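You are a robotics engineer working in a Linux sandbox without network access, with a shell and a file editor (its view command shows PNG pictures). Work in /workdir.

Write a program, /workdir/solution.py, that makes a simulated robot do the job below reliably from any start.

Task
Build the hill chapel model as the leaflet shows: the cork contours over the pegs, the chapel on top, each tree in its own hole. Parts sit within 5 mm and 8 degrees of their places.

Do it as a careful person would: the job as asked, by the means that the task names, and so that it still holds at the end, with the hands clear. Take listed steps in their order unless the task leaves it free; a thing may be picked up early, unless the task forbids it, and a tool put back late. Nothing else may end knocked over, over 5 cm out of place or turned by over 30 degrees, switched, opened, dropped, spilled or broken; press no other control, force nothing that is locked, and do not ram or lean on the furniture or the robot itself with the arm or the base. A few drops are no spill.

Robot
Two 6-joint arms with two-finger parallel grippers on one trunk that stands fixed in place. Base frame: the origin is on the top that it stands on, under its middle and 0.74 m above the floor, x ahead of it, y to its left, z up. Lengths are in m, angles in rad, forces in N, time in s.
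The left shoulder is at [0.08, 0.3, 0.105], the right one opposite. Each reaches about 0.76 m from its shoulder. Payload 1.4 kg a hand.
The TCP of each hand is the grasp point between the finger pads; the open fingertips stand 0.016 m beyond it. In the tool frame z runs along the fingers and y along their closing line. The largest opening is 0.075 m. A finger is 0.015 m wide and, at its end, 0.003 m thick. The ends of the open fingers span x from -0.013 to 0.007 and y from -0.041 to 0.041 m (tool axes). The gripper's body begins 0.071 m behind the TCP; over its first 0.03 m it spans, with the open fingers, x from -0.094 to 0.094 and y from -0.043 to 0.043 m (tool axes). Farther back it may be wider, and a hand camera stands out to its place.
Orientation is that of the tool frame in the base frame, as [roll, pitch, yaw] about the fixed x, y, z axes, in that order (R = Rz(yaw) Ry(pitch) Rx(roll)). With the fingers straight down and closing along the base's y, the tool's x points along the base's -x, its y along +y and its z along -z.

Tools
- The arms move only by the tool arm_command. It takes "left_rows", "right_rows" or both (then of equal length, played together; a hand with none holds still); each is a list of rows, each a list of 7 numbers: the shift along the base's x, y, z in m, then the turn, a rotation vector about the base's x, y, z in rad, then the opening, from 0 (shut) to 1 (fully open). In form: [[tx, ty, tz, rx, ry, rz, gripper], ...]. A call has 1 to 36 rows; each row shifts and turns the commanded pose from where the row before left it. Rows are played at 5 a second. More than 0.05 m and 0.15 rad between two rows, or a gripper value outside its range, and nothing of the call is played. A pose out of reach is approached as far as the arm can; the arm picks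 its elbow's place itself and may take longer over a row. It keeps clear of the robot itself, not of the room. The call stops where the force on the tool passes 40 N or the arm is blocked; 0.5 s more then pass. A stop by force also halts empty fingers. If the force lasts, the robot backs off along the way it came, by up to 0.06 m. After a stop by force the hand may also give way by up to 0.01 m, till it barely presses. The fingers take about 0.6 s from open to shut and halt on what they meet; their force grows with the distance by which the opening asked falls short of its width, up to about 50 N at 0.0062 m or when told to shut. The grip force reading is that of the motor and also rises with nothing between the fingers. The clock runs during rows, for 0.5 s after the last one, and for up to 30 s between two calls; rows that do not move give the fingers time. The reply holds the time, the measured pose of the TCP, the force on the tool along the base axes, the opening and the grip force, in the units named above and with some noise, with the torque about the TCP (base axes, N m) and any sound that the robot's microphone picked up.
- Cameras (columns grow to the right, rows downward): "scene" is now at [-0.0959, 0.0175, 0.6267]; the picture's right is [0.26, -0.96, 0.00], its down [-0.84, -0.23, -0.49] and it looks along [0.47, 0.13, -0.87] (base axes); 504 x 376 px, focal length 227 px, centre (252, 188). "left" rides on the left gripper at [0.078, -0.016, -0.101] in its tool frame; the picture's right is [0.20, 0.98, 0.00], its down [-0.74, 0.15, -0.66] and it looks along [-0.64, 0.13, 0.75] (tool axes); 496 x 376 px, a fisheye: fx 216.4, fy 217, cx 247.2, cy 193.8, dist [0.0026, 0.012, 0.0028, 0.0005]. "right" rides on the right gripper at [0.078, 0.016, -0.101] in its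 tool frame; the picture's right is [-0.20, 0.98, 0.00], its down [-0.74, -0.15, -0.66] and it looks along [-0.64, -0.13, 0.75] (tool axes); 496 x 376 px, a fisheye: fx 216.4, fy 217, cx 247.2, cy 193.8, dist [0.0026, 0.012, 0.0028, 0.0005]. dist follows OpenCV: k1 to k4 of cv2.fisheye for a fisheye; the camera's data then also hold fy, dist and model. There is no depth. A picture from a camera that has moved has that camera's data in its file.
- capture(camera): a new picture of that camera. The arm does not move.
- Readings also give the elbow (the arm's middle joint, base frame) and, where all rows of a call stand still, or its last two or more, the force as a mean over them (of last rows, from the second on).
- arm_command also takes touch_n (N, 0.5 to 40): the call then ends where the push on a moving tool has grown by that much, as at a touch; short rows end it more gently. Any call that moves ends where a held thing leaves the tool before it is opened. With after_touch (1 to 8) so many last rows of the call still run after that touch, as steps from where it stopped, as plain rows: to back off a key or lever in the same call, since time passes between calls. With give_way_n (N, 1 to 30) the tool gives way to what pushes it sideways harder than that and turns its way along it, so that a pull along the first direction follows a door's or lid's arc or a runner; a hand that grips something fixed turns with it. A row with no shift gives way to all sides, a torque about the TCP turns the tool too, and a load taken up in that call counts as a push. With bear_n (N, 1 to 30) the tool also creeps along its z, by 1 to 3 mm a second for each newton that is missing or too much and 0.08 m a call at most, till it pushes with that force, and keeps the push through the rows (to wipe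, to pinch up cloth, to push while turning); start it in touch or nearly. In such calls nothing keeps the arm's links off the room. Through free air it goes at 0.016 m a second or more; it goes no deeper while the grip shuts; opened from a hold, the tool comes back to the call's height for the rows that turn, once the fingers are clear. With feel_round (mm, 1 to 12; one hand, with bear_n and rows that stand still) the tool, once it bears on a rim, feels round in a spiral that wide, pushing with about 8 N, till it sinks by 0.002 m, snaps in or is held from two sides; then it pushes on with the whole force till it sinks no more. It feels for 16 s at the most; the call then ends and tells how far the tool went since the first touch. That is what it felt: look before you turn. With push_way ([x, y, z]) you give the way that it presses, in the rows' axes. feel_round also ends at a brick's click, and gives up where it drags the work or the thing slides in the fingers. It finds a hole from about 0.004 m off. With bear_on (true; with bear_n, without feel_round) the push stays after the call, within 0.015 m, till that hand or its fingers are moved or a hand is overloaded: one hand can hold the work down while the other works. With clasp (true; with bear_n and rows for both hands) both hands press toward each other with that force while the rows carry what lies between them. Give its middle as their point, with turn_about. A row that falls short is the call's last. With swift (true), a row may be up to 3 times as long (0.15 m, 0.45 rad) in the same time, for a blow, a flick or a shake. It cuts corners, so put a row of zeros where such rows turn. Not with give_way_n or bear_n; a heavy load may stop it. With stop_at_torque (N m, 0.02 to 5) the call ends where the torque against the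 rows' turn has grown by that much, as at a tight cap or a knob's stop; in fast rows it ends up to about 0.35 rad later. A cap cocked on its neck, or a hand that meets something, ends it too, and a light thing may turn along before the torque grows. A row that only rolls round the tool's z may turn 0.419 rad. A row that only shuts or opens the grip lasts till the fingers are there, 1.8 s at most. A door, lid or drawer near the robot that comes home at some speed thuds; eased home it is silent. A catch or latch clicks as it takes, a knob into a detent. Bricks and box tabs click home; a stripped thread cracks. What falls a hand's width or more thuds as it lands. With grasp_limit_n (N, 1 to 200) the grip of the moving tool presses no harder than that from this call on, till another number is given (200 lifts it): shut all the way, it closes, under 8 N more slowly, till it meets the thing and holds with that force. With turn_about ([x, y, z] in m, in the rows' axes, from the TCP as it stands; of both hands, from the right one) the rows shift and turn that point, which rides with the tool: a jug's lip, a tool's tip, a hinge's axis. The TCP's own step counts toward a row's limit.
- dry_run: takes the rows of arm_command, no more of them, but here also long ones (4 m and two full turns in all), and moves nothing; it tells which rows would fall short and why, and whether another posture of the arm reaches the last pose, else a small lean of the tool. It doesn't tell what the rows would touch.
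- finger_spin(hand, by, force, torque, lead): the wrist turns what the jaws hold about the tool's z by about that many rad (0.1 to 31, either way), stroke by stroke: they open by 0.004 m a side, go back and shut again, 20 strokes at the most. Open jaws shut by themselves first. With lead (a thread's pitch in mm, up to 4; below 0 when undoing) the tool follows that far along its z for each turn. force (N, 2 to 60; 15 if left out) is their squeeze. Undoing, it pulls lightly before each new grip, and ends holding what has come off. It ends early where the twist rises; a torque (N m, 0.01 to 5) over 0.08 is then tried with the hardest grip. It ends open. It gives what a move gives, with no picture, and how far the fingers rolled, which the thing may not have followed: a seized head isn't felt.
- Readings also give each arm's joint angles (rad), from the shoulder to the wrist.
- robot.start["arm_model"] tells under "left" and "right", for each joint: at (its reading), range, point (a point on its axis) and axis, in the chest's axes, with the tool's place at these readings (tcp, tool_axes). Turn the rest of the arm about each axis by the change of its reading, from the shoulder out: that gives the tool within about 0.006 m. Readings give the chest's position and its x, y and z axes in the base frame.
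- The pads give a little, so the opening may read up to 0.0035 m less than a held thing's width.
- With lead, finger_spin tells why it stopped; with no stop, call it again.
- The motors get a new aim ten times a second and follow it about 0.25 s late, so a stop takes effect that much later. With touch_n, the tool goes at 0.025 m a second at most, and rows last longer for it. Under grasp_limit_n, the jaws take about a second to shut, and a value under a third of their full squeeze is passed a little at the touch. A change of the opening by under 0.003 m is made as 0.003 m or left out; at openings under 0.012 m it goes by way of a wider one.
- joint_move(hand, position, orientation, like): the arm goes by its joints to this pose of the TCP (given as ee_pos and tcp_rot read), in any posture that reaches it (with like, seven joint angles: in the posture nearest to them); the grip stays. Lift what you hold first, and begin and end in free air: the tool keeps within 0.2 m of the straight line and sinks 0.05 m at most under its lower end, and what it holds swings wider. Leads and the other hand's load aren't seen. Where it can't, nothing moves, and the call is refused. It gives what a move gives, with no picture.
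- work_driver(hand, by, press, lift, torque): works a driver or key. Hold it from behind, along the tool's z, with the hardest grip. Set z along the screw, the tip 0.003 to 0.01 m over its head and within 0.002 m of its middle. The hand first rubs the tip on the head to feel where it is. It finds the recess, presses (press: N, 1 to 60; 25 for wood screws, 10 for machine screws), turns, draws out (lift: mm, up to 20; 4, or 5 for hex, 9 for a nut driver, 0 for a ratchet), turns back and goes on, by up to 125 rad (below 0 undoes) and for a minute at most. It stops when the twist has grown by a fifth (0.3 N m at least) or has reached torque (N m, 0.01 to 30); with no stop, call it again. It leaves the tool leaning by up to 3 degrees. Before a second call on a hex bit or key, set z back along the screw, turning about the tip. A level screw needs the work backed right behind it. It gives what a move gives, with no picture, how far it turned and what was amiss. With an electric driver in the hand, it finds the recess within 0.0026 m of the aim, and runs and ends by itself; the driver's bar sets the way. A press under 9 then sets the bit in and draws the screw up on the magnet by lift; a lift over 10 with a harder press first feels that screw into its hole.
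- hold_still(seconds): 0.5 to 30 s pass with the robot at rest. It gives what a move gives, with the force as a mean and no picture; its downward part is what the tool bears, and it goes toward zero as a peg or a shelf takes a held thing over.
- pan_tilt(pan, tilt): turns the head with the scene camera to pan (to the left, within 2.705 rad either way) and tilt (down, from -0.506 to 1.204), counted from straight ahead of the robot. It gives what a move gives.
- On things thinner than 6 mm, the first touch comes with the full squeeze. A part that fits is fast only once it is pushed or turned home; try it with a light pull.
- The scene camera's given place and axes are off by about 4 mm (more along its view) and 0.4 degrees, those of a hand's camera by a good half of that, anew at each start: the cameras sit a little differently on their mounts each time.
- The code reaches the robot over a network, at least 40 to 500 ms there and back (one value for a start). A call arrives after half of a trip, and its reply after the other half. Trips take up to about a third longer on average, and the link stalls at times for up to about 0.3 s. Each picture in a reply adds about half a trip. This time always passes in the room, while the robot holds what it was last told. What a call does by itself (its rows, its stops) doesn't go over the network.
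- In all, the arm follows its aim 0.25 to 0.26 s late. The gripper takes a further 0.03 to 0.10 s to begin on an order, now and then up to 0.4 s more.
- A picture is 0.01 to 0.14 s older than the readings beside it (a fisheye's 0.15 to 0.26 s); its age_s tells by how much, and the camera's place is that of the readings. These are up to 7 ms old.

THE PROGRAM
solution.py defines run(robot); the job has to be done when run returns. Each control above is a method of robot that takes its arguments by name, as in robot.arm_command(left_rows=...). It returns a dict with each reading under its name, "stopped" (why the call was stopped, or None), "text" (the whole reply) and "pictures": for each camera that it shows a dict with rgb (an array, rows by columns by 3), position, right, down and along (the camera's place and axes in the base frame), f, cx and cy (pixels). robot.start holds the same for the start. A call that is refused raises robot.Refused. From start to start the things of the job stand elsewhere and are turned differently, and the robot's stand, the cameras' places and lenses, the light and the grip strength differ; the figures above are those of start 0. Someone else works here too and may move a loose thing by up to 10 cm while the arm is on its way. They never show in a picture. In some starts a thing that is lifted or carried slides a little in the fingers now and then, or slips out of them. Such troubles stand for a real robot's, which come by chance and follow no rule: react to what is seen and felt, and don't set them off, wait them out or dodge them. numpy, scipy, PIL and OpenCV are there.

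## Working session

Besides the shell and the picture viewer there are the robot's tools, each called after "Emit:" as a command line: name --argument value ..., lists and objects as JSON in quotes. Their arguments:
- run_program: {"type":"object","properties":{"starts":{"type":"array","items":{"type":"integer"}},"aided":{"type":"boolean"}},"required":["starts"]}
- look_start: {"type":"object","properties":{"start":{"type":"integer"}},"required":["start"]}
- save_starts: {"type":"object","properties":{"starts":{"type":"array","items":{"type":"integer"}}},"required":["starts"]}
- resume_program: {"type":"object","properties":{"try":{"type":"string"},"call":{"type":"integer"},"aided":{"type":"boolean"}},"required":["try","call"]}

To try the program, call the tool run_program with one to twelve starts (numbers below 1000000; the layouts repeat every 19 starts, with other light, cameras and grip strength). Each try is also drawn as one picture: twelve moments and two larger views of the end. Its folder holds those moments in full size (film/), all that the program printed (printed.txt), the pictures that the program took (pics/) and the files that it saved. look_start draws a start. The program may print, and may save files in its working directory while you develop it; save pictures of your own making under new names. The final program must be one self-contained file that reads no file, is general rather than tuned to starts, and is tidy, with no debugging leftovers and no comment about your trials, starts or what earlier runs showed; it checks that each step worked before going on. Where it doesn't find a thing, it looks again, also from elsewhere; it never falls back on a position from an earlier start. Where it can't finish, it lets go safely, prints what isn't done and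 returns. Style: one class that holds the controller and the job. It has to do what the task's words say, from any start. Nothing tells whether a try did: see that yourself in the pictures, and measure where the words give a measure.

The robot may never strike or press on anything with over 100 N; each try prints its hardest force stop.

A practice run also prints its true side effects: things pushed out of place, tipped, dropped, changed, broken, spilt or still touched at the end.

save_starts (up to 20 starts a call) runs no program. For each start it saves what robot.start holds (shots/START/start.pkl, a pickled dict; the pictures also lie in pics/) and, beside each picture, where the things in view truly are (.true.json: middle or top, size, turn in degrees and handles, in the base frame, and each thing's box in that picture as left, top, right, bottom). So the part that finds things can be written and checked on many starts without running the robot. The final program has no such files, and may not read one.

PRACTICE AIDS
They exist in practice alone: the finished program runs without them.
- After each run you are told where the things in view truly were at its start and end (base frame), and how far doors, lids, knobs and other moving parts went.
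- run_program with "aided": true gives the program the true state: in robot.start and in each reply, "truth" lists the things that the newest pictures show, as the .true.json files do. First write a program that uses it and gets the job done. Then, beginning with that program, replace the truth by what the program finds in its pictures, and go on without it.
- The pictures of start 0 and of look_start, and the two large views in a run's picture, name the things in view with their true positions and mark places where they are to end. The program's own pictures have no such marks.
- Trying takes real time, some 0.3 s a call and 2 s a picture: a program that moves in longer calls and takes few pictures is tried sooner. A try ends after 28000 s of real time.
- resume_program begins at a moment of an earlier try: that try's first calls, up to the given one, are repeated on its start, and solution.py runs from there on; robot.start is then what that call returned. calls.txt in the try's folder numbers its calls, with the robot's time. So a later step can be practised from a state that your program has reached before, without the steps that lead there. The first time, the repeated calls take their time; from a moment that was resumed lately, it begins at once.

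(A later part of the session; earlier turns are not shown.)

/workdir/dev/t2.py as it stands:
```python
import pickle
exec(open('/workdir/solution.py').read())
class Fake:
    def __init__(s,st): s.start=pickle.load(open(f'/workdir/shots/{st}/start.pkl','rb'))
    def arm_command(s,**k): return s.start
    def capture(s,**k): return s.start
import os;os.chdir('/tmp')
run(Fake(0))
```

```bash
cd /workdir/src; cat b_see.py c_parts.py
```

```text
# --------------------------------------------------------------------------------------- pictures

GAMMA = 1.8
CONTRAST = np.array([[0.2, 0.2, 0.2], [0.7, -0.7, 0], [0.4, 0.4, -0.8]])
PAINT = {name: 100 * np.exp(green + np.array([red - 0.11, 0, blue + 0.08])) for name, (red, blue, green) in COLOURS.items()}


def given_pose(data):
    axes = np.array([data["right"], data["down"], data["along"]]).T
    return pose(Rotation.from_matrix(axes).as_matrix(), data["position"])


def picture(data):
    """A picture with its lens; T is the camera's pose and blockers are the solids in front of it."""
    rgb = np.asarray(data["rgb"], np.float32)
    return Record(rgb=rgb, light=cv2.GaussianBlur((rgb / 255) ** GAMMA, (0, 0), 0.5), T=given_pose(data),
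                  focal=np.array([data["f"], data.get("fy", data["f"])]), centre=np.array([data["cx"], data["cy"]]),
                  fisheye=np.array(data["dist"]) if data.get("model") == "fisheye" else None, blockers=[])


def bulge(pic, angle):
    return np.polyval(np.r_[pic.fisheye[::-1], 1], angle ** 2)


def project(pic, points):
    P = (points - pic.T[:3, 3]) @ pic.T[:3, :3]
    if pic.fisheye is None:
        return P[..., :2] / np.maximum(P[..., 2:], 1e-3) * pic.focal + pic.centre
    radius = np.hypot(P[..., 0], P[..., 1]) + 1e-12
    angle = np.arctan2(radius, P[..., 2])
    return P[..., :2] * (angle * bulge(pic, angle) / radius)[..., None] * pic.focal + pic.centre


def rays(pic, pixels):
    flat = (pixels - pic.centre) / pic.focal
    radius = norm(flat, axis=-1, keepdims=True) + 1e-12
    angle = np.arctan(radius) if pic.fisheye is None else radius
    for _ in range(0 if pic.fisheye is None else 5):
        angle = radius / bulge(pic, angle)
    return np.concatenate([flat * np.sin(angle) / radius, np.cos(angle)], -1) @ pic.T[:3, :3].T


def in_frame(pic, pixels):
    inside = ((pixels > 3) & (pixels < np.array(pic.rgb.shape[1::-1]) - 4)).all(-1)
    return inside if pic.fisheye is None else inside & (norm(pixels - pic.centre, axis=-1) < 236)


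def lookup(image, pixels, how=cv2.INTER_CUBIC):
    return cv2.remap(image, pixels.astype(np.float32), None, how, borderMode=cv2.BORDER_REPLICATE)


def crossing(piece, origin, directions):
    """Where rays enter and leave a convex piece, and through which planes."""
    slopes = directions @ piece.planes[:, :3].T
    slopes[abs(slopes) < 1e-9] = 1e-9
    hits = -(piece.planes[:, :3] @ origin + piece.planes[:, 3]) / slopes
    enter, leave = np.where(slopes < 0, hits, -np.inf), np.where(slopes > 0, hits, np.inf)
    return enter.max(1), leave.min(1), enter.argmax(1), leave.argmin(1)


def cast(solids, eye, directions):
    """Depth and colour of the first solid that each ray meets (infinite and the table's for none)."""
    depth, colour = np.full(len(directions), np.inf), np.tile(PAINT["table"], (len(directions), 1))
    for solid in solids:
        axes = solid.T[:3, :3]
        origin, local = (eye - solid.T[:3, 3]) @ axes, directions @ axes
        for piece in solid.shape.pieces:
            toward = piece.middle - origin
            ahead = local @ toward
            near = np.flatnonzero((toward @ toward - ahead ** 2 < piece.radius ** 2) & (ahead > -piece.radius))
            if not len(near):
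                continue
            enter, leave, face, _ = crossing(piece, origin, local[near])
            shade = 0.55 + 0.45 * np.maximum(piece.planes[face, :3] @ axes[2], 0)
            for hole in piece.holes:
                hit = np.flatnonzero(enter < leave)
                into, out_of = crossing(hole, origin, local[near[hit]])[:2]
                through = (into <= enter[hit] + 1e-5) & (enter[hit] < out_of)
                enter[hit[through]], shade[hit[through]] = out_of[through], 0.4
            first = (enter < leave) & (enter > 0.012) & (enter < depth[near])
            depth[near[first]] = enter[first]
            colour[near[first]] = PAINT[piece.colour] * shade[first, None]
    return depth, colour


def outline_segments(piece, eye):
    """The edges of a piece; of a round one, its silhouette as seen from eye."""
    if not piece.smooth:
        return piece.starts, piece.ends
    corners, ahead = piece.rings.reshape(-1, 3), piece.middle - eye
    flat = (corners - eye) / ((corners - eye) @ ahead)[:, None] @ np.linalg.svd(ahead[None])[2][1:].T
    rim = corners[cv2.convexHull(flat.astype(np.float32), returnPoints=False).ravel()]
    return rim, np.roll(rim, -1, 0)


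def expected_edges(pic, targets, blockers):
    """Points on the edges that the targets should show, with the change of colour across each."""
    eye, solids, starts, ends, owners = pic.T[:3, 3], targets + blockers, [], [], []
    for number, solid in enumerate(targets):
        local_eye = apply(inverse(solid.T), eye[None])[0]
        for part in [part for piece in solid.shape.pieces for part in (piece, *piece.holes)]:
            a, b = outline_segments(part, local_eye)
            starts.append(apply(solid.T, a))
            ends.append(apply(solid.T, b))
            owners += [number] * len(a)
    starts, ends = np.vstack(starts), np.vstack(ends)
    lengths = norm(project(pic, starts) - project(pic, ends), axis=1)
    points, segment = along(starts, ends, np.clip(lengths // 3 + (lengths > 1), 0, 60).astype(int))
    pixels, ranges = project(pic, points), norm(points - eye, axis=1)
    keep = np.flatnonzero(in_frame(pic, pixels))
    keep = keep[cast(solids, eye, (points - eye)[keep] / ranges[keep, None])[0] > ranges[keep] - 0.0012]
    points, segment, pixels, ranges = points[keep], segment[keep], pixels[keep], ranges[keep]
    motion = np.stack([project(pic, points + 1e-6 * axis) - pixels for axis in (X, Y, Z)], -1) * 1e6
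    across = (motion @ (ends - starts)[segment, :, None])[:, ::-1, 0] * (-1, 1)
    across /= norm(across, axis=1, keepdims=True) + 1e-12
    beside = pixels + np.array([-2, -0.6, 0.6, 2])[:, None, None] * across
    colours = cast(solids, eye, rays(pic, beside.reshape(-1, 2)))[1].reshape(4, -1, 3) @ CONTRAST.T
    before, step, after = np.diff(colours, axis=0)
    strength, owner = norm(step, axis=1), np.array(owners, int)[segment]
    clean = (strength > 7) & (norm(before, axis=1) + norm(after, axis=1) < 0.6 * strength)
    slope = (across[:, None] @ motion)[:, 0]
    slack = np.array([solid.shape.slack for solid in targets])[owner]
    edges = dict(pixel=pixels, across=across, step=step, strength=strength, owner=owner,
                 twist=np.c_[slope, np.cross(points, slope)], noise=np.hypot(0.35, slack * pic.focal[0] / ranges))
    return Record(**{key: values[clean] for key, values in edges.items()})


def seen_edges(pic, edges, reach):
    """How many pixels across from each expected edge point a like edge lies, and how clear it is."""
    if not len(reach):
        return np.zeros(0), np.zeros(0)
    offsets, row = np.arange(-reach.max() - 1.5, reach.max() + 1.6, 0.5), np.arange(len(reach))
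    lines = edges.pixel[:, None] + offsets[:, None] * edges.across[:, None]
    sideways = edges.across[:, None, ::-1] * (1, -1)
    light = np.maximum(sum(lookup(pic.light, lines + k * sideways) for k in (-1, 0, 1)) / 3, 1e-4)
    profile = 255 * light ** (1 / GAMMA) @ CONTRAST.T
    steps, offsets = profile[:, 4:] - profile[:, :-4], offsets[2:-2]
    likeness = (steps @ edges.step[:, :, None])[..., 0] / edges.strength[:, None]
    quality = np.maximum(likeness, 0) ** 2 / (norm(steps, axis=2) + 1e-6)
    away = offsets[1:-1] / reach[:, None]
    peaks = (likeness[:, 1:-1] >= likeness[:, :-2]) & (likeness[:, 1:-1] > likeness[:, 2:]) & (abs(away) <= 1)
    votes = peaks * np.minimum(quality[:, 1:-1], 0.8 * edges.strength[:, None]) * np.exp(-0.5 * away ** 2)
    best = votes.argmax(1) + 1
    quality = quality[row, best] * (votes.max(1) > 0)
    # Blur is symmetric in linear light, so the edge's place is refined there.
    steps = light[:, 4:] - light[:, :-4]
    rise = (steps @ (steps[row, best] / light[row, best + 2])[:, :, None])[..., 0]
    for _ in range(2):
        uphill = 1 * (rise[row, best + 1] > rise[row, best]) - (rise[row, best - 1] > rise[row, best])
        best = np.clip(best + uphill, 1, len(offsets) - 2)
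    a, b, c = rise[row, best - 1], rise[row, best], rise[row, best + 1]
    found = offsets[best] + np.clip(0.25 * (a - c) / np.minimum(a - 2 * b + c, -1e-9), -0.5, 0.5)
    return found, np.minimum(quality / 12, 1) * (quality > np.maximum(2.5, 0.15 * edges.strength))


def robust_step(rows, errors, clarity, noise, reach, prior, start):
    """A Kalman step that ignores outliers; rows and errors were taken at the offset start.

    Gives the pull (prior @ pull is the new offset), the information and the errors that remain."""
    errors, step = errors + rows @ start, start
    for share in np.geomspace(0.5, 0.12, 6):
        outlier = (errors - rows @ step) / np.maximum(1.5 * noise, share * reach)
        weights = clarity / ((1 + outlier ** 2) * np.maximum(noise, reach / 6)) ** 2
        information = rows.T @ (rows * weights[:, None])
        pull = np.linalg.solve(np.eye(len(prior)) + information @ prior, rows.T @ (weights * errors))
        step = prior @ pull
    return pull, information, errors - rows @ step


def agreement(edges, errors, clarity, count):
    """For each of count owners, how many of its edge points were found and how many were expected."""
    weight = np.minimum(edges.strength / 20, 1)
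    found = (clarity > 0) & (abs(errors) < np.minimum(2 * edges.noise, 3))
    return np.bincount(edges.owner, weight * found, count), np.bincount(edges.owner, weight, count)


def fit_alone(body, T, sigmas, pics):
    """Fit one shape to pictures with known cameras: its pose and its edge points found and expected."""
    start, prior = T, np.diag(np.square(sigmas))
    for span in (2.0, 1.2, 0.7, 0.35, 0):
        parts = []
        for pic in pics:
            edges = expected_edges(pic, [Record(shape=body, T=T)], pic.blockers)
            rows = edges.twist @ lever(np.eye(3), T[:3, 3])
            reach = np.clip(span * norm(rows * sigmas, axis=1), 2, 24)
            edges.noise += 0.2
            parts.append((rows, *seen_edges(pic, edges, reach), edges.noise, reach, edges.strength, edges.owner))
        rows, errors, clarity, noise, reach, strength, owner = map(np.concatenate, zip(*parts))
        pull, _, errors = robust_step(rows, errors, clarity, noise, reach, prior, between(start, T))
        T = nudged(start, prior @ pull)
    found, expected = agreement(Record(strength=strength, noise=noise, owner=owner), errors, clarity, 1)
    return T, found[0], expected[0]


# ---------------------------------------------------------------------------------- finding things

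CELL = 0.004
GRID = np.stack(np.meshgrid(np.arange(0, 1.0, CELL), np.arange(-0.7, 0.9, CELL), indexing="ij"), -1)


def prepare_search(pic, known):
    """Note where a picture shows none of the known solids, and how its colours differ from the table's."""
    pixels = np.stack(np.meshgrid(*map(np.arange, pic.rgb.shape[1::-1])), -1)[::2, ::2]
    eye, directions = pic.T[:3, 3], rays(pic, pixels)
    free = np.isinf(cast(known, eye, directions.reshape(-1, 3))[0]).reshape(pixels.shape[:2]) & in_frame(pic, pixels)
    pic.free = cv2.erode(np.float32(free), np.ones((3, 3)))
    red, green, blue = np.log(cv2.GaussianBlur(pic.rgb, (0, 0), 0.7) + 2).transpose(2, 0, 1)
    tones = np.stack([red - green, blue - green, green], -1)
    floor = eye + directions * (eye[2] / np.maximum(-directions[..., 2:], 1e-3))
    near = free & (norm(floor - (0.35, 0.1, 0), axis=-1) < 0.5)
    bare = tones[::2, ::2][near if near.sum() > 200 else in_frame(pic, pixels)]
    blueness = bare[:, 1] - bare[:, 0]
    pic.tones = tones - np.median(bare[blueness >= np.percentile(blueness, 60)], 0)


def colour_maps(pics, colour, grid, z):
    """How far the pictures show a colour, and how far the table's, at the grid's points at height z."""
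    def odds(tones, name):
        mean = np.array(COLOURS[name]) - (0, 0, 0.15 * (name != "table"))
        return np.exp(-0.5 * (((tones - mean) / np.r_[0.045 + 0.2 * abs(mean[:2]), 0.4]) ** 2).sum(-1))

    points, total, weights = np.dstack([grid, np.full(grid.shape[:2], z)]), 0, 1e-6
    for pic in pics:
        pixels, ranges = project(pic, points), norm(points - pic.T[:3, 3], axis=-1)
        tones = lookup(pic.tones, pixels, cv2.INTER_LINEAR)
        weight = in_frame(pic, pixels) * lookup(pic.free, pixels / 2, cv2.INTER_NEAREST) / ranges ** 2
        both = np.array([odds(tones, colour), odds(tones, "table")])
        total, weights = total + weight * both / (both.sum(0) + 0.03), weights + weight
    return np.float32(total / weights)


def table_outline(pics):
    """The cells of the grid that lie on the table."""
    bare = cv2.erode(np.uint8(colour_maps(pics, "stone", GRID, 0)[1] > 0.6), np.ones((5, 5)))
    _, patches, sizes, _ = cv2.connectedComponentsWithStats(bare)
    cells = np.argwhere(bare & (sizes[patches, cv2.CC_STAT_AREA] > 0.03 * bare.sum()))[:, ::-1]
    outline = cv2.fillConvexPoly(np.zeros_like(bare), cv2.convexHull(cells.astype(np.int32)), 1) if len(cells) else bare + 1
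    return cv2.dilate(outline, np.ones((5, 5))) > 0


def likely_poses(body, rest, turns, pics, allowed, count):
    """The poses (rest, turned and shifted to allowed cells) whose level sections match the colours best."""
    crop = tuple(slice(max(cells.min() - int(body.radius / CELL), 0), cells.max() + int(body.radius / CELL))
                 for cells in np.nonzero(allowed))
    grid, allowed = GRID[crop], allowed[crop]
    heights = apply(rest, body.corners)[:, 2]
    size = int((norm(apply(rest, body.corners)[:, :2], axis=1).max() + 0.016) / CELL)
    cells = np.stack(np.meshgrid(*[np.arange(-size, size + 1) * CELL] * 2, indexing="ij"), -1)
    shares = (0.9,) if np.ptp(heights) < 0.015 else (0.02, 0.08) if np.ptp(heights) > 0.2 else (0.15, 0.28, 0.45, 0.6)
    sections = []
    for z in heights.min() + np.ptp(heights) * np.array(shares):
        points = apply(inverse(rest), np.dstack([cells, np.full(cells.shape[:2], z)]))
        for colour in {piece.colour for piece in body.pieces} - {"wood", "bark"}:
            outside = distance(Record(pieces=[p for p in body.pieces if p.colour == colour]), points)
            inside, ring = outside < 0.0005, (outside > 0.002) & (outside < 0.012)
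            if inside.sum() > 6:
                kernel = (inside / inside.sum() - ring / ring.sum()).astype(np.float32)
                sections.append((np.subtract(*colour_maps(pics, colour, grid, z)), kernel))
    peaks = []
    for yaw in turns:
        warp = cv2.getRotationMatrix2D((size, size), np.degrees(yaw), 1)
        score = sum(cv2.filter2D(colours, -1, cv2.warpAffine(kernel, warp, kernel.shape), borderType=cv2.BORDER_CONSTANT)
                    for colours, kernel in sections) / len(sections)
        for cell in np.argwhere(allowed & (score > 0.2) & (score == cv2.dilate(score, np.ones((9, 9))))):
            peaks.append((score[tuple(cell)], *grid[tuple(cell)], yaw))
    chosen = []
    for _, x, y, yaw in sorted(peaks, reverse=True):
        rivals = [other for u, v, other in chosen if np.hypot(x - u, y - v) < 0.6 * body.radius]
        if len(chosen) < count and len(rivals) < 3 and all(np.cos(yaw - other) < 0.93 for other in rivals):
            chosen.append((x, y, yaw))
    return [shift(x, y) @ spin(Z, yaw) @ rest for x, y, yaw in chosen]


# ------------------------------------------------------------------------------------------ parts

FOLDS = {"nave": 2, "tower": 4, "spire": 4, "spruce": 36, "birch": 36}
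TREES = ("spruce", "birch")
TILTS = np.radians(np.arange(-30, 61, 5))


def seats():
    """For each part in the leaflet's order, its place on the baseboard and how high above that
    place it first meets its peg or hole."""
    tops = {name: BOARD_TOP + LAYER * (number + 1) for number, name in enumerate(OUTLINES)}
    found = {name: Record(T=shift(z=top - LAYER), mouth=PEG_TOP - top + LAYER) for name, top in tops.items()}
    summit = tops["smallest"]
    found["nave"] = Record(T=shift(WIDE_PEG, 0, summit), mouth=PEG_TOP - summit)
    found["tower"] = Record(T=shift(SQUARE_PEG, 0, summit), mouth=PEG_TOP - summit)
    found["spire"] = Record(T=shift(SQUARE_PEG, 0, summit + 0.058), mouth=0.008)
    for contour, holes in TREE_HOLES.items():
        for kind, x, y in holes:
            name = next(name for name in RACK_ROW if name.startswith(kind) and name not in found)
            found[name] = Record(T=shift(x, y, tops[contour] - LAYER), mouth=LAYER)
    return found


def pinches(centre, heading, width, play, cost=0.0, pad=None):
    """Tool poses, from two sides and at all tilts, that pinch across heading at centre. pad is the
    tool's point that gets there; without it the fingertips go as low as the part's underside allows."""
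    found = []
    for turn, tilt in product((heading, heading + np.pi), TILTS):
        leaning = spin(Y, -tilt) @ FINGERS_DOWN
        if pad is None:
            finger = apply(leaning, FINGERS[1].dots)
            tip = finger[finger[:, 2] < finger[:, 2].min() + 0.0085]
            tool = shift(-(tip[:, 0].min() + tip[:, 0].max()) / 2, 0, 0.0015 - tip[:, 2].min()) @ leaning
        else:
            tool = leaning @ shift(*-np.array(pad))
        found.append((shift(*centre) @ spin(Z, turn) @ tool, width, min(play, (FULL_OPENING - width) / 2),
                      cost + 1.5 * (tilt - 0.25) ** 2))
    return found


def grasps_of(kind):
    """The ways to hold a part. A contour is pinched between its window and its rim."""
    if kind in OUTLINES:
        piece = SHAPES[kind].pieces[0]
        rim = along(piece.starts, piece.ends, np.full(len(piece.starts), 8))[0]
        found = []
        for axis, sign in ((1, 1), (1, -1), (0, -1)) if kind != "smallest" else [(1, 1)]:
            strip = rim[abs(rim[:, 1 - axis]) < 0.008, axis] * sign
            inner = WINDOW[axis] / 2 if kind != "smallest" else strip.min()
            centre = np.eye(3)[axis] * sign * (strip.max() + inner) / 2
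            width = strip.max() - inner
            found += pinches(centre, (1 - axis) * np.pi / 2, width, 0.008, 0.5 * (width > 0.062) + 0.2 * (axis == 0))
    elif kind == "nave":
        found = pinches((0, 0, 0.017), 0, 0.034, 0.01, pad=(-0.003, 0, 0.006))
    elif kind == "tower":
        found = [way for heading in (0, np.pi / 2) for z, cost in ((0.044, 0), (0.052, 0.3))
                 for way in pinches((0, 0, z), heading, 0.028, 0.01, cost, (-0.002, 0, 0.008))]
    elif kind == "spire":
        found = [way for heading in (0, np.pi / 2) for way in pinches((0, 0, 0), heading, 0.028, 0.01)]
    else:
        z, width = (0.031, 0.02) if kind == "spruce" else (0.034, 0.022)
        found = pinches((0, 0, z), 0, width, 0.008, pad=(-0.003, 0, 0.006))[:len(TILTS)]
    return Record(**dict(zip(("T", "width", "play", "cost"), map(np.array, zip(*found)))))


def pick_out(grasps, which):
    return Record(**{key: values[which] for key, values in vars(grasps).items()})


def backed_off(tool, lift, retreat):
    """A tool pose lifted, then drawn back halfway between straight up and along the fingers."""
    back = Z - tool[..., :3, 2]
    return pose(position=np.multiply.outer(lift, Z) + retreat * back / norm(back, axis=-1, keepdims=True)) @ tool


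SEATS = seats()
GRASPS = {kind: grasps_of(kind) for kind in {name.split()[0] for name in SEATS}}
FLAT = np.array([1, 1, 0, 0, 0, 1])
DRIFT = np.array([0.001, 0.001, 0.001, 0.0015, 0.0015, 0.0015])
FRICTION = np.array([0.004, 0.012, 0.012, 0.006, 0.007, 0.005])
JOLT = np.array([0.004, 0.004, 0.004, 0.06, 0.06, 0.06])
RETREAT = 0.055
```

```bash
cd /workdir/src; cat d_class.py
```

```text
class ChapelBuilder:
    """Sees, plans and moves the two arms to build the model."""

    def __init__(self, robot):
        self.robot, self.state, self.spread = robot, np.zeros(0), np.zeros((0, 0))
        self.arms = [self.new_arm(name) for name in SIDES]
        head = self.new_node("head", None, np.eye(4), [0] * 6)
        self.scene = self.new_node("scene", head, np.eye(4), [0.004] * 3 + [0.007] * 3 + [0.3] * 3)
        self.things = {}
        for name in ["baseboard", "leaflet", *OUTLINES, "rack", *RACK_ROW, "tower", "spire", "nave"]:
            kind = name.split()[0]
            self.things[name] = self.new_node(name, None, None, [0] * 6, kind=kind, shape=SHAPES[kind], sure=False)
        self.board = self.things["baseboard"]
        self.read(robot.start)

    # ------------------------------------------------------------------------------- the estimate

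    def new_node(self, name, parent, T, sigmas, **fields):
        """A frame that rides on a parent (None: the table), with its errors in the filter's state."""
        block = slice(len(self.state), len(self.state) + len(sigmas))
        self.state, self.spread = np.pad(self.state, (0, len(sigmas))), np.pad(self.spread, (0, len(sigmas)))
        self.spread[block, block] = np.diag(np.square(sigmas))
        return Record(name=name, parent=parent, T=T, block=block, **fields)

    def new_arm(self, name):
        """Each joint's reading errs by an offset, by sag under load, by play and by a drifting rest."""
        start = self.robot.start
        foot = self.new_node("foot", None, shift(0.06, 0.3 * SIDES[name]), [0.007] * 3 + [0.015] * 3)
        tool = pose(Rotation.from_euler("xyz", start[name + "_tcp_rot"]).as_matrix(), start[name + "_ee_pos"])
        q = joint_angles(inverse(foot.T) @ tool)
        arm = self.new_node(name, foot, None, np.r_[[0.04] * 6, 0, 0.002, 0.003, 0.01, 0.01, 0.01, [0.002] * 6, DRIFT],
                            side=SIDES[name], q=q, home=q[0], command=q, play=np.zeros(6), grip=FULL_OPENING,
                            bias=np.zeros(6), friction=FRICTION.copy(), held=None)
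        arm.camera = self.new_node(name, arm, inverse(tool) @ given_pose(start["pictures"][name]),
                                   [0.002] * 3 + [0.006] * 3 + [0.5, 0.5, 0.3])
        return arm

    def read(self, reply):
        for arm in self.arms:
            tool = pose(Rotation.from_euler("xyz", reply[arm.name + "_tcp_rot"]).as_matrix(), reply[arm.name + "_ee_pos"])
            self.note_motion(arm, tool)
            arm.opening = reply[arm.name + "_opening"]

    def note_motion(self, arm, tool):
        """Take a new reading of the tool's pose; the drifting part of the error fades as the arm moves."""
        q = joint_angles(inverse(arm.parent.T) @ tool)
        drift = slice(arm.block.stop - 6, arm.block.stop)
        fade = np.exp(-abs(q - arm.q).sum() / 0.4)
        self.state[drift] *= fade
        self.spread[drift] *= fade
        self.spread[:, drift] *= fade
        self.spread[drift, drift] += np.diag((1 - fade ** 2) * DRIFT ** 2)
        arm.play, arm.q = np.clip(arm.play + (q - arm.q) / 0.004, -1, 1), q
        arm.causes = np.array([np.ones(6), gravity_torques(q), arm.play, np.ones(6)])

    def joint_errors(self, arm, state):
        return (state[arm.block].reshape(4, 6) * arm.causes).sum(0)

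    def placement(self, node, state):
        """A node's pose, and the twist that it gets from a change of the state."""
        if node is None:
            return np.eye(4), np.zeros((6, len(state)))
        base, twists = self.placement(node.parent, state)
        if node in self.arms:
            frames = base @ links(node.q + self.joint_errors(node, state))
            twists[:, node.block] = (joint_twists(frames)[:, None] * node.causes).reshape(6, -1)
            return frames[-1], twists
        T = base @ nudged(node.T, state[node.block])
        twists[:, node.block][:, :6] = lever(base[:3, :3], T[:3, 3])
        return T, twists

    def where(self, node):
        return self.placement(node, self.state)[0]

    def put_node(self, node, parent, T, sigmas):
        """Start afresh with a node at pose T on a parent."""
        node.parent, node.T, node.sure = parent, T, True
        self.state[node.block] = self.spread[node.block] = self.spread[:, node.block] = 0
        self.spread[node.block, node.block] = np.diag(np.square(sigmas))

    def loosened(self, spread, node, sigmas):
        """The spread with more doubt about a thing's pose or an arm's joints."""
        spread, last = spread.copy(), np.arange(node.block.stop - 6, node.block.stop)
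        spread[last, last] += np.square(sigmas)
        return spread

    def arm_solids(self, arm, q, opening):
        """Fingers, hand and links for joint readings q."""
        frames = np.moveaxis(self.where(arm.parent) @ links(q + self.joint_errors(arm, self.state)), -3, 0)
        parts = [(FINGERS[side], frames[-1] @ shift(y=side * opening / 2)) for side in FINGERS]
        parts += [(HANDS[arm.side], frames[-1]), *zip(LINK_SHAPES[::-1], frames[3::-1])]
        return [Record(shape=body, T=T) for body, T in parts]

    def robot_solids(self, without=None):
        solids = [solid for arm in self.arms if arm is not without for solid in self.arm_solids(arm, arm.q, arm.opening)]
        return solids + [Record(shape=STAND, T=np.eye(4))]

    def solids(self, things):
        return [Record(shape=thing.shape, T=self.where(thing)) for thing in things]

    def sure_things(self):
        return [thing for thing in self.things.values() if thing.sure and (thing.parent is not self.board or self.board.sure)]

    # ------------------------------------------------------------------------------------- seeing

    def fit(self, data, camera, things, spread):
        """The state and spread that a picture leads to, and how well each thing then agrees with it."""
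        pic, state, arm = picture(data), self.state, camera.parent
        focal, centre = pic.focal, pic.centre
        carried = [(thing, thing.shape, np.eye(4)) for thing in things]
        blockers = self.robot_solids(without=arm)
        if arm in self.arms:
            carried += [(arm, FINGERS[side], shift(y=side * arm.opening / 2)) for side in FINGERS]
            carried += [(arm, HANDS[arm.side], np.eye(4))]
            blockers += self.arm_solids(arm, arm.q, arm.opening)[-2:]
        edged = [item for item in carried if item[1].slack and not (item[0] is arm and arm.held)]
        hiding = [item for item in carried if not item[1].slack or (item[0] is arm and arm.held)]
        for turn in range(9):
            pic.T, camera_twists = self.placement(camera, state)
            lens = state[camera.block][6:]
            pic.centre, pic.focal = centre + lens[:2], focal + lens[2]
            placed = [self.placement(node, state) for node, _, _ in edged]
            targets = [Record(shape=body, T=T @ offset) for (_, body, offset), (T, _) in zip(edged, placed)]
            pic.blockers = blockers + [Record(shape=body, T=self.placement(node, state)[0] @ offset)
                                       for node, body, offset in hiding]
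            edges = expected_edges(pic, targets, pic.blockers)
            rows = np.zeros((len(edges.owner), len(state)))
            for number, (_, twists) in enumerate(placed):
                rows[edges.owner == number] = edges.twist[edges.owner == number] @ (twists - camera_twists)
            rows[:, camera.block][:, 6:] = np.c_[edges.across, (edges.across * (edges.pixel - centre) / focal).sum(1)]
            used = np.flatnonzero(rows.any(0) & (spread.diagonal() > 0))
            rows, prior = rows[:, used], spread[np.ix_(used, used)]
            doubt = np.sqrt(((rows @ prior) * rows).sum(1) + edges.noise ** 2)
            reach = np.maximum(np.minimum(3 * doubt, 30) * 0.65 ** turn, np.maximum(2, 2.5 * edges.noise))
            errors, clarity = seen_edges(pic, edges, reach)
            weights = clarity / (1 + np.bincount(edges.owner)[edges.owner] / 60)
            pull, information, errors = robust_step(rows, errors, weights, edges.noise, reach, prior, (state - self.state)[used])
            state = self.state + spread[:, used] @ pull
            if turn and (reach <= np.maximum(2, 2.5 * edges.noise)).all():
                break
        spread = spread - spread[:, used] @ np.linalg.solve(np.eye(len(used)) + information @ prior, information) @ spread[used]
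        found, expected = agreement(edges, errors, clarity, len(edged))
        names = [thing.name for thing in things]
        pic.T, pic.blockers, pic.edges, pic.errors = self.placement(camera, state)[0], pic.blockers + targets[len(things):], edges, errors * np.where(clarity > 0, 1, np.nan)
        pic.found, pic.expected = dict(zip(names, found)), dict(zip(names, expected))
        pic.share = {name: (pic.found[name] + 1) / (pic.expected[name] + 1) for name in names}
        return Record(pic=pic, state=state, spread=(spread + spread.T) / 2)

    def absorb(self, data, camera):
        """Correct the estimate by a picture. Things that it shows a little off are followed; those
        that it doesn't show where they should be are no longer sure."""
        if camera is self.scene:
            camera.parent.T = given_pose(data)
        else:
            self.note_motion(camera.parent, given_pose(data) @ inverse(camera.T))
        things, spread = self.sure_things(), self.spread
        best = self.fit(data, camera, things, spread)
        doubtful = [thing for thing in things if best.pic.expected[thing.name] > 15 and best.pic.share[thing.name] < 0.6]
        for _ in range(2 if doubtful else 0):
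            loose = self.spread
            for thing in doubtful:
                loose = self.loosened(loose, thing, JOLT * (FLAT if thing.parent is None else 1))
            trial = self.fit(data, camera, things, loose)
            better = [thing for thing in doubtful if trial.pic.share[thing.name] > max(0.5, best.pic.share[thing.name] + 0.15)]
            if len(better) == len(doubtful):
                best, spread = trial, loose
            if len(better) in (0, len(doubtful)):
                break
            doubtful = better
        lost = [thing for thing in things if best.pic.expected[thing.name] > 15 and best.pic.share[thing.name] < 0.3]
        for thing in lost:
            thing.sure = thing.parent is self.board and self.board in lost
        if lost:
            best = self.fit(data, camera, self.sure_things(), spread)
        self.state, self.spread = best.state, best.spread
        return best.pic

    def look(self, camera):
        return self.absorb(self.robot.capture(camera=camera.name)["pictures"][camera.name], camera)

    def search(self, thing, pics):
        """Look for a thing on the table in pictures; true if it is found."""
        body = STOCKED_RACK if thing.kind == "rack" else thing.shape
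        others = self.solids(other for other in self.sure_things() if other is not thing)
        pics = [Record(**{**vars(pic), "blockers": pic.blockers + others}) for pic in pics]
        for pic in pics:
            prepare_search(pic, pic.blockers)
        allowed = cv2.dilate(np.uint8(self.table), np.ones((41, 41))) > 0 if thing.kind == 'leaflet' else self.table
        turns = np.arange(0, 2 * np.pi / FOLDS.get(thing.kind, 1) - 0.01, np.pi / 18)
        sigmas = np.array([0.004 + 0.04 * body.radius] * 3 + [0.12] * 3) * FLAT
        fits = [fit_alone(body, T, sigmas, pics) for T in likely_poses(body, np.eye(4), turns, pics, allowed, 8)]
        self.fits = fits
        fits = [(found / (expected + 8), T) for T, found, expected in fits]
        share, T = max(fits, key=lambda fit: fit[0], default=(0, None))
        if share < 0.45:
            return False
        self.put_node(thing, None, T, sigmas * 0.6)
        return True
```

```bash
cd /workdir/src; cat e_move.py e_plan.py dbg.py x1.py
```

```text
    # ------------------------------------------------------------------------------------- moving

    def readings_for(self, arm, T):
        """The joint readings at which the tool is truly at T."""
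        return joint_angles(inverse(self.where(arm.parent)) @ T) - self.joint_errors(arm, self.state)

    def tool_at(self, arm, q):
        return self.where(arm.parent) @ links(q + self.joint_errors(arm, self.state))[..., -1, :, :]

    def drive(self, arm, waypoints, pace=0.012, grip=None, joints=True, **options):
        """Go through joint readings, aiming ahead of each joint by its friction. Gives the reply."""
        commands, before, senses = [arm.command], arm.q, np.zeros(6)
        for q in waypoints:
            moving = (abs(q - before) > 0.0005) & joints
            lead = arm.bias + np.sign(q - before) * moving * arm.friction
            commands += [before + lead] * int(abs(q - before).max() > 0.1) + [q + lead]
            senses, before = np.where(moving, np.sign(q - before), senses), q
        poses = [links(arm.command)[-1]]
        for a, b in zip(commands, commands[1:]):
            fine = links(np.linspace(a, b, 9))[:, -1]
            steps = np.array([between(A, B) for A, B in zip(fine, fine[1:])])
            count = 8 * max(norm(steps[:, :3], axis=1).max() / pace, norm(steps[:, 3:], axis=1).max() / 0.13)
            poses += list(links(np.linspace(a, b, int(count) + 2)[1:])[:, -1])
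        arm.grip = arm.grip if grip is None else float(np.clip(grip, 0, FULL_OPENING))
        rows = [[*between(A, B).tolist(), arm.grip / FULL_OPENING] for A, B in zip(poses, poses[1:] + poses[-1:])]
        for first in range(0, len(rows), 36):
            reply = self.robot.arm_command(**{arm.name + "_rows": rows[first:first + 36]}, **options)
            self.read(reply)
            if reply["stopped"]:
                arm.command = arm.q + arm.bias
                return reply
        arm.command = commands[-1]
        surprise = abs(senses) * np.clip(arm.command - arm.q - arm.bias - senses * arm.friction, -0.012, 0.012)
        arm.bias += 0.5 * surprise
        arm.friction = np.clip(arm.friction + 0.25 * senses * surprise, 0.4 * FRICTION, 1.8 * FRICTION)
        return reply

    def clearance(self, arm, q, opening, solids, load=None, enough=0.02):
        """How far the arm at readings q stays from things, the table and the robot; bulky parts count
        as nearer. load: a shape and its pose in the tool's frame."""
        moving = self.arm_solids(arm, q, opening)
        spares = [0, 0, 0.004, 0.008, 0.008, 0.008]
        pairs = list(zip(moving, spares))
        if load:
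            pairs.append((Record(shape=load[0], T=moving[2].T @ load[1]), 0))
        fixed = solids + self.robot_solids(without=arm)
        gaps = np.full(len(q), enough)
        for number, (solid, spare) in enumerate(pairs):
            gaps = np.minimum(gaps, apply(solid.T, solid.shape.corners)[..., 2].min(-1) - spare)
            for other in fixed + (moving[-2:] if number not in (3, 4, 5) else []):
                spare_too = spare + (0.008 if other.shape.slack is None else 2 * other.shape.slack)
                gaps = np.minimum(gaps, gap(solid.shape, solid.T, other.shape, other.T, enough + spare_too) - spare_too)
        return gaps

    def obstacles(self, *but):
        return self.solids(thing for thing in self.things.values()
                           if thing.T is not None and thing.parent not in self.arms and thing not in but)

    def load_of(self, arm):
        return arm.held and (arm.held.shape, nudged(arm.held.T, self.state[arm.held.block]))

    def raised(self, arm, q, height, tuck):
        """Readings that lift the tool to a height, drawn in by tuck or as far as the arm's length asks."""
        T = links(q)[-1]
        inward = min(tuck, max(0, norm(T[:2, 3]) - 0.22)) + np.linspace(0, 0.3, 31)
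        options = joint_angles(shift(-inward * np.cos(q[0]), -inward * np.sin(q[0]), max(0, height - T[2, 3])) @ T)
        return np.clip(options[np.argmax(options[:, 2] > 0.6)], LOWEST, HIGHEST)

    def route(self, arm, goal, opening):
        """Waypoints to the readings goal that pass well over everything, or None."""
        things, load = self.obstacles(), self.load_of(arm)
        top = max([PEG_TOP] + [apply(solid.T, solid.shape.corners)[:, 2].max() for solid in things if solid.shape.radius < 0.2])
        best = (0.0, None)
        for extra, tuck in product((0.06, 0.12, 0.2), (0, 0.07, 0.15)):
            path = [arm.q, *[self.raised(arm, q, top + extra, tuck) for q in (arm.q, goal)], goal]
            if abs(goal - arm.q).max() < 0.35 and (extra, tuck) == (0.06, 0):
                path = [arm.q, goal]
            q = np.vstack([np.linspace(a, b, int(abs(b - a).max() / 0.04) + 2) for a, b in zip(path, path[1:])])
            gaps = self.clearance(arm, q, opening, things, load)
            tools = links(q)[:, -1, :3, 3]
            wanted = np.min([gaps[end] - 0.002 + 0.15 * norm(tools - tools[end], axis=1) for end in (0, -1)], 0)
            margin = (gaps - np.minimum(wanted, 0.018)).min()
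            if margin >= 0:
                return path[1:]
            if gaps.min() > best[0]:
                best = (gaps.min(), path[1:])
        return best[1]

    def travel(self, arm, goal, grip=None):
        """Go to the readings goal through free air; true on arrival."""
        path = self.route(arm, goal, max(arm.opening, grip or 0))
        return path is not None and not self.drive(arm, path, 0.04, grip)["stopped"]

    def park_readings(self, arm):
        return np.array([arm.home, -0.3, 1.12, 1.5, 0, 0])

    def view(self, arm, target, turn=0.0):
        """Take a picture of a place from well above, with the hand turned so far from facing it."""
        facing = np.arctan2(*(target - self.where(arm.parent)[:3, 3])[1::-1])
        tilt, heading, away = np.array(list(product(np.radians(range(0, 61, 10)), np.radians(range(-90, 91, 15)), (0.17, 0.22, 0.28, 0.35)))).T
        tools = shift(*target) @ spin(Z, facing + heading) @ spin(Y, -tilt) @ FINGERS_DOWN @ shift(z=-away)
        q = self.readings_for(arm, tools)
        costs = abs(heading - turn) + 2 * abs(tilt - 0.4) + 6 * away
        order = [i for i in np.argsort(costs) if leeway(q[i]) > 0.05 and tools[i, 2, 3] > 0.16][:60]
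        clear = self.clearance(arm, q[order], FULL_OPENING, self.obstacles(), self.load_of(arm), 0.04) > 0.035 if order else []
        for i in np.array(order, int)[clear][:3]:
            if self.travel(arm, q[i]):
                return self.look(arm.camera)
        return None

    # ----------------------------------------------------------------------------------- planning

    def ways(self, arm, thing, grasps, T, mouth, putting, care=1.0):
        """What it costs with each grasp to take a thing from pose T or to put it there (infinite if
        the arm can't), and how the thing is best turned or lifted for that."""
        variants, extras = np.eye(4)[None], np.zeros(1)
        if thing.kind in TREES:
            variants, extras = spin(Z, np.radians(np.arange(0, 360, 15))), np.zeros(24)
        elif mouth > 0.025:
            drops = np.arange(0, mouth - 0.02, 0.008)
            variants, extras = shift(z=drops), 12 * drops
        variant, number = np.indices((len(variants), len(grasps.T))).reshape(2, -1)
        poses = T @ variants[variant]
        tools, lift = poses @ grasps.T[number], max(mouth, 0.006) + 0.006 - variants[variant, 2, 3]
        steps = [tools, backed_off(tools, lift / 2, 0), *[backed_off(tools, lift, RETREAT * share) for share in (0, 0.5, 1)]]
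        q = self.readings_for(arm, np.array(steps))
        slack = leeway(q).min(0)
        costs = grasps.cost[number] + extras[variant] + 0.04 / np.maximum(slack, 0.01) + (0.1 * q[0, :, 1:] ** 2)[:, [0, 3, 4]].sum(1)
        alive = np.flatnonzero((slack > 0.02 * care) & (tools[:, 2, 2] < -0.3))
        others, least = self.obstacles(thing), np.full(len(costs), 0.008)
        opening = grasps.width[number] + grasps.play[number] * (1.2 if putting else 2)
        for step in (0, 2, 4, 1, 3):
            if not len(alive):
                break
            load = (thing.shape, inverse(grasps.T[number[alive]])) if step > 2 else None
            fingers = self.arm_solids(arm, q[step, alive], opening[alive])[:3]
            own = [gap(part.shape, part.T, thing.shape, poses[alive], 0.008) for part in fingers]
            gaps = np.min([self.clearance(arm, q[step, alive], opening[alive], others, load, 0.008), *own], 0)
            least[alive] = np.minimum(least[alive], gaps)
            alive = alive[gaps > 0.0008 * care]
        table = np.full(len(costs), np.inf)
        table[alive] = costs[alive] + 0.001 / least[alive]
        table = table.reshape(len(variants), -1)
        return table.min(0), variants[table.argmin(0)]

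    def seat_of(self, thing):
        return self.where(self.board) @ SEATS[thing.name].T


import pickle, time
np.set_printoptions(precision=4, suppress=True, linewidth=200)


class Recorder:
    def __init__(s, robot):
        s.robot, s.start, s.Refused, s.log, s.n = robot, robot.start, robot.Refused, [("start", {}, s.strip(robot.start))], 0
        s.last = robot.start; s.wall = {}; s.t0 = time.time(); s.c0 = time.process_time()

    def strip(s, r):
        r = dict(r)
        r["pictures"] = {k: {a: b for a, b in p.items() if a != "rgb"} for k, p in (r.get("pictures") or {}).items()}
        return r

    def __getattr__(s, name):
        def call(**kw):
            t0 = time.time(); r = getattr(s.robot, name)(**kw); s.wall[name] = s.wall.get(name, 0) + time.time() - t0
            s.n += 1
            s.log.append((name, kw, s.strip(r)))
            s.last = r
            if r.get("stopped"):
                print(f"[{s.n}] STOPPED", r["stopped"])
            return r
        return call

    def save(s):
        print('wall', round(time.time() - s.t0), {k: round(v) for k, v in s.wall.items()}, 'cpu', round(time.process_time() - s.c0), 'calls', s.n)
        pickle.dump(s.log, open("log.pkl", "wb"))


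def run(robot):
    R = Recorder(robot)
    try:
        b = ChapelBuilder(R)
        for arm in b.arms:
            b.drive(arm, [b.park_readings(arm)], 0.04)
        for t in R.start['truth'] + R.capture(camera='scene')['truth']:
            n = t['name'].replace('model ', '').replace(' cork contour', '').replace('chapel ', '').replace('hill ', '')
            if n in b.things:
                T = spin(Z, np.radians(t['yaw'])); m = SHAPES[n].middle * [1, 1, 0] * (n != 'leaflet')
                T[:3, 3] = np.r_[t['centre'][:2], 0] - T[:3, :3] @ m
                b.put_node(b.things[n], None, T, FLAT * np.repeat([.002, .02], 3))
        B = b.where(b.board)
        arm = min(b.arms, key=lambda a: norm(b.where(a.parent)[:3, 3] - B[:3, 3]))
        other = [a for a in b.arms if a is not arm][0]
        c = apply(B, np.array([[.04, -.02, .03], [.04, -.17, .02], [0, -.2, .02]]))
        for a, tg, turn in ((arm, c[0], 0), (arm, c[1], .7), (arm, c[2], -.7), (other, b.where(b.things['medium'])[:3, 3], 0)):
            if a is other: b.travel(arm, b.park_readings(arm))
            t0 = time.time(); p = b.view(a, tg, turn)
            print(a.name, None if p is None else round(sum(p.found.values()) / sum(p.expected.values()), 2), end=' ')
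    finally:
        R.save()
```

```bash
cd /workdir/src; cat tools.py t_fake.py t2.py t3.py
```

```text
import sys,pickle,json,glob,time,os
sys.path.insert(0,'/workdir/dev')
from mont import mont
PARTS=sorted(glob.glob('/workdir/src/[a-f]_*.py'))
def source(): return ''.join(open(p).read() for p in PARTS)
open('/tmp/job_src.py','w').write(source())
exec(compile(source(),'/tmp/job_src.py','exec'))
np.set_printoptions(precision=4,suppress=True,linewidth=170)
def gam(a,g=.75): return (255*(a/255.)**g).astype(np.uint8)[:,:,::-1].copy()
def short(n): return n.replace('model ','').replace(' cork contour','').replace('chapel ','').replace('hill ','')
def truth_of(i):
    t={}
    for f in sorted(glob.glob(f'/workdir/shots/{i}/**/*.true.json',recursive=True)):
        j=json.load(open(f));j=j['things'] if isinstance(j,dict) else j
        for x in j: t[(x['name'],tuple(x['centre']))]=x
    return list(t.values())
def true_poses(th):
    out={};trees=[]
    for t in th:
        n=short(t['name'])
        if n not in SHAPES: continue
        T=spin(Z,np.radians(t['yaw']));m=SHAPES[n].middle*[1,1,0] if n!='leaflet' else np.zeros(3)
        T[:3,3]=np.r_[t['centre'][:2],t['foot_top_z'][0]]-T[:3,:3]@m
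        if n in('spruce','birch'): trees.append((t['centre'][0],n,T))
        else: out[n]=T
    trees.sort(key=lambda a:a[0])
    if len(trees)>=4 and [t[1] for t in trees[:4]]==['spruce','birch','spruce','spruce']:
        d=trees[3][2][:3,3]-trees[0][2][:3,3];R=shift(*trees[2][2][:2,3])@spin(Z,np.arctan2(d[1],d[0]));out['rack']=R
        for n,x in RACK_ROW.items(): out[n]=R@shift(x,0,.004)
    return out
def yaw_of(T): return np.degrees(np.arctan2(T[1,0],T[0,0]))
def err(name,T,U):
    f=360/FOLDS.get(name.split()[0],1);m=SHAPES[name.split()[0]].middle[None]
    return np.r_[(apply(T,m)-apply(U,m))[0]*1e3,(yaw_of(T)-yaw_of(U)+f/2)%f-f/2]
def draw(pic,scale=2):
    im=cv2.resize(gam(pic.rgb),None,fx=scale,fy=scale,interpolation=cv2.INTER_CUBIC)
    for u,x,n in zip((pic.edges.pixel+.5)*scale-.5,pic.errors,pic.edges.noise):
        cv2.circle(im,tuple(np.round(u*16).astype(int)),8*scale//1,(255,0,0) if np.isnan(x) else (0,255,0) if abs(x)<2*n else (0,0,255),-1,cv2.LINE_AA,4)
    return im
def wire(pic,solids,scale=2,im=None,col=(0,255,255)):
    if im is None: im=cv2.resize(gam(pic.rgb),None,fx=scale,fy=scale,interpolation=cv2.INTER_CUBIC)
    for s in solids:
        for p in s.shape.pieces:
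          for q in (p,*p.holes):
            P=along(apply(s.T,q.starts),apply(s.T,q.ends),np.full(len(q.starts),12))[0];u=project(pic,P).reshape(-1,12,2)
            for l in u:
                if in_frame(pic,l).any() and abs(l).max()<2000: cv2.polylines(im,[np.round(((l+.5)*scale-.5)*16).astype(np.int32)],False,col,1,cv2.LINE_AA,4)
    return im
def start_of(i): return pickle.load(open(f'/workdir/shots/{i}/start.pkl','rb'))
def load_log(run):
    d=glob.glob(f'/workdir/runs/{run}*')[0];L=pickle.load(open(d+'/log.pkl','rb'))
    files=sorted([f for f in glob.glob(d+'/pics/*.png') if not os.path.basename(f).startswith('000_')],key=lambda f:int(os.path.basename(f).split('_')[0]))
    for n,(name,kw,r) in enumerate(L):
        for cam,p in r['pictures'].items():
            f=f'{d}/pics/000_{cam}.png' if n==0 else files.pop(0)
            assert f.endswith(cam+'.png'),(f,cam,n)
            p['rgb']=cv2.imread(f)[:,:,::-1].copy()
    return L
def all_truth(L):
    t={}
    for _,_,r in L:
        for x in r.get('truth',[]): t[(x['name'],tuple(x['centre']))]=x
    return list(t.values())
def replay_survey(run,known=None):
    L=load_log(run);b=ChapelBuilder(Record(start=L[0][2]));U=true_poses(all_truth(L));pics=[]
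    for n,T in U.items():
        if known is None or n in known: b.put_node(b.things[n],None,T,FLAT*np.repeat([.002,.02],3))
    for name,kw,r in L[1:]:
        if name=='capture':
            c=kw['camera'];cam=b.scene if c=='scene' else [a for a in b.arms if a.name==c][0].camera
            pics.append(b.absorb(r['pictures'][c],cam))
        else: b.read(r)
    return b,U,pics
from tools import *
class Fake:
    Refused=Exception
    def __init__(s,i):
        s.start=start_of(i);s.start['truth']=truth_of(i);s.r=dict(s.start)
        s.T={h:pose(Rotation.from_euler('xyz',s.r[h+'_tcp_rot']).as_matrix(),s.r[h+'_ee_pos']) for h in SIDES}
    def arm_command(s,**kw):
        r=dict(s.r,stopped=None)
        for h in SIDES:
            for w in kw.get(h+'_rows',[]):
                assert norm(w[:3])<=.05 and norm(w[3:6])<=.15,w
                s.T[h]=nudged(s.T[h],np.array(w))
            r[h+'_ee_pos']=s.T[h][:3,3];r[h+'_tcp_rot']=Rotation.from_matrix(s.T[h][:3,:3]).as_euler('xyz')
        print('   rows',[len(v) for v in kw.values()],[r[h+'_ee_pos'] for h in SIDES]);s.r=r;return r
    def capture(s,camera):
        p=dict(s.start['pictures'][camera])
        if camera!='scene':
            T0=pose(Rotation.from_euler('xyz',s.start[camera+'_tcp_rot']).as_matrix(),s.start[camera+'_ee_pos']);T=s.T[camera]@inverse(T0)@given_pose(p)
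            p.update(position=T[:3,3],right=T[:3,0],down=T[:3,1],along=T[:3,2])
        return dict(pictures={camera:p},truth=s.start['truth'])
exec(open('dbg.py').read()+open('x1.py').read())
os.chdir('/tmp');run(Fake(int(sys.argv[1])))
from tools import *
ims=[]
for run in sys.argv[1:]:
    L=load_log(run);b=ChapelBuilder(Record(start=L[0][2]));U=true_poses(all_truth(L));pics=[];print(run);p0=picture(L[0][2]['pictures']['scene']);p0.blockers=b.robot_solids();prepare_search(p0,p0.blockers)
    def find(names,pics):
        for n in names:
            t=b.things[n];t0=time.time();ok=b.search(t,pics)
            if n in('leaflet','tower','nave') or not ok or norm(err(n,b.where(t),U[n]))>25: print('  ',n,ok,err(n,b.where(t),U[n]).round(0) if ok and n in U else '',[(int(f),int(e),int(norm(err(n,T,U[n]))) if n in U else -1) for T,f,e in b.fits],round(time.time()-t0,1))
    for name,kw,r in L[1:]:
        if name=='capture':
            c=kw['camera'];cam=b.scene if c=='scene' else [a for a in b.arms if a.name==c][0].camera
            if c=='scene':
                pic=picture(r['pictures'][c]);pic.blockers=b.robot_solids();prepare_search(pic,pic.blockers);b.table=table_outline([pic,p0])
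                find(['baseboard','leaflet',*OUTLINES,'rack'],[pic,p0])
                for n,x in RACK_ROW.items(): b.put_node(b.things[n],None,b.where(b.things['rack'])@shift(x,0,.004),FLAT*.003)
                ims.append(wire(pic,b.solids(b.sure_things()),1,wire(pic,b.robot_solids(),1,col=(255,0,255))))
                m=np.dstack([b.table*1.,*colour_maps([pic,p0],'paper',GRID,.01)]);ims.append((m[::-1,::-1]*255).astype(np.uint8))
            pics.append(b.absorb(r['pictures'][c],cam))
        else: b.read(r)
    find(['tower','spire','nave'],pics[:3])
mont(ims,4,1,'/workdir/v/c05.png')
from tools import *
def setup(i):
    S=start_of(i);b=ChapelBuilder(Record(start=S));U=true_poses(truth_of(i))
    for n,T in U.items(): b.put_node(b.things[n],None,T,FLAT*.001)
    for a in b.arms: a.q=b.park_readings(a);a.causes[:]=0
    return b,U
if __name__=='__main__':
  for i in (map(int,sys.argv[1:]) if sys.argv[1:] else range(19)):
    b,U=setup(i);out=[];t0=time.time()
    for n,seat in SEATS.items():
        t=b.things[n];G=GRASPS[t.kind]
        if t.T is None: out.append('?');continue
        best=(np.inf,);P=Q=''
        for a in b.arms:
            c1,v1=b.ways(a,t,G,b.where(t),.016*(t.kind in TREES),False);c2,v2=b.ways(a,t,G,b.seat_of(t),seat.mouth,True)
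            P+=a.name[0]*int(np.isfinite(c1).any());Q+=a.name[0]*int(np.isfinite(c2).any());g=(c1+c2).argmin()
            if (c1+c2)[g]<best[0]: best=((c1+c2)[g],a.name[0],g//len(TILTS),int(round(np.degrees(TILTS[g%len(TILTS)]))),int(v2[g][2,3]*1e3))
        out.append('%s%d/%d%s(%.1f)'%(best[1],best[2],best[3],'^%d'%best[4] if best[4] else '',best[0]) if np.isfinite(best[0]) else f'[{n}:{P}>{Q}]')
        b.put_node(t,b.board,seat.T,FLAT*.001)
    print(i,' '.join(out),round(time.time()-t0),flush=True)
```

```bash
cd /workdir; cat src/mk.sh; ls runs runs/*; ls shots/0 shots/0/*; ls v; cat start0/pics/000_scene.json
```

```text
#!/bin/bash
cd /workdir/src; cat [a-f]_*.py dbg.py $1 > /workdir/solution.py; python3 -m py_compile /workdir/solution.py
runs:
002_start1
003_start1
004_start0
005_start0
006_start0
007_start0
007_start1
007_start14
008_start2

runs/002_start1:
pics

runs/003_start1:
calls.txt
film
film.png
log.pkl
pics
printed.txt
solution.py

runs/004_start0:
calls.txt
film
film.png
log.pkl
pics
printed.txt
solution.py

runs/005_start0:
calls.txt
film
film.png
log.pkl
pics
printed.txt
solution.py

runs/006_start0:
calls.txt
film
film.png
o.pkl
pics
printed.txt
solution.py

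runs/007_start0:
calls.txt
film
film.png
log.pkl
pics
printed.txt
solution.py

runs/007_start1:
calls.txt
film
film.png
log.pkl
pics
printed.txt
solution.py

runs/007_start14:
calls.txt
film
film.png
log.pkl
pics
printed.txt
solution.py

runs/008_start2:
calls.txt
film
film.png
log.pkl
pics
printed.txt
solution.py
shots/0/start.pkl

shots/0:
pics
start.pkl

shots/0/pics:
000_left.json
000_left.png
000_left.true.json
000_right.json
000_right.png
000_right.true.json
000_scene.json
000_scene.png
000_scene.true.json
a.png
b.png
c.png
c01.png
c02.png
c03.png
c04.png
c05.png
{"position": [-0.0959, 0.0175, 0.6267], "right": [0.2629, -0.9648, 0.0], "down": [-0.8412, -0.2292, -0.4898], "along": [0.4725, 0.1287, -0.8719], "f": 227.0, "cx": 252.0, "cy": 188.0, "age_s": 0.022}
```

Emit:
look_start --start 4

```text
time: 0.0
left_ee_pos: [0.3966, 0.2958, 0.1206]
left_tcp_rot: [-3.134, -0.007, -3.138]
left_contact_force: [-0.9, 0.3, -1.0]
left_wrist_torque: [0.03, 0.01, 0.0]
left_opening: 0.075
left_grasp_force: 0.1
left_joint angles: [0.007, 0.433, 0.0, 1.316, 1.4, 1.564, 0.01]
left_elbow: [0.1911, 0.2989, 0.3449]
right_ee_pos: [0.3969, -0.296, 0.1242]
right_tcp_rot: [3.134, -0.018, -3.14]
right_contact_force: [-0.3, 0.1, 0.0]
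right_wrist_torque: [0.02, -0.02, 0.01]
right_opening: 0.075
right_grasp_force: 0.0
right_joint angles: [0.007, 0.445, 0.0, 1.285, 1.429, 1.564, 0.007]
right_elbow: [0.1941, -0.299, 0.343]
chest position: [-0.0, -0.0, 0.1049]
chest axes: [[1.0, 0.0, 0.0], [0.0, 1.0, 0.0], [0.0, 0.0, 1.0]]
head pan, tilt: [0.29, 0.939]
pictures: runs/009_start4/pics/000_scene.png, runs/009_start4/pics/000_right.png, runs/009_start4/pics/000_left.png
```

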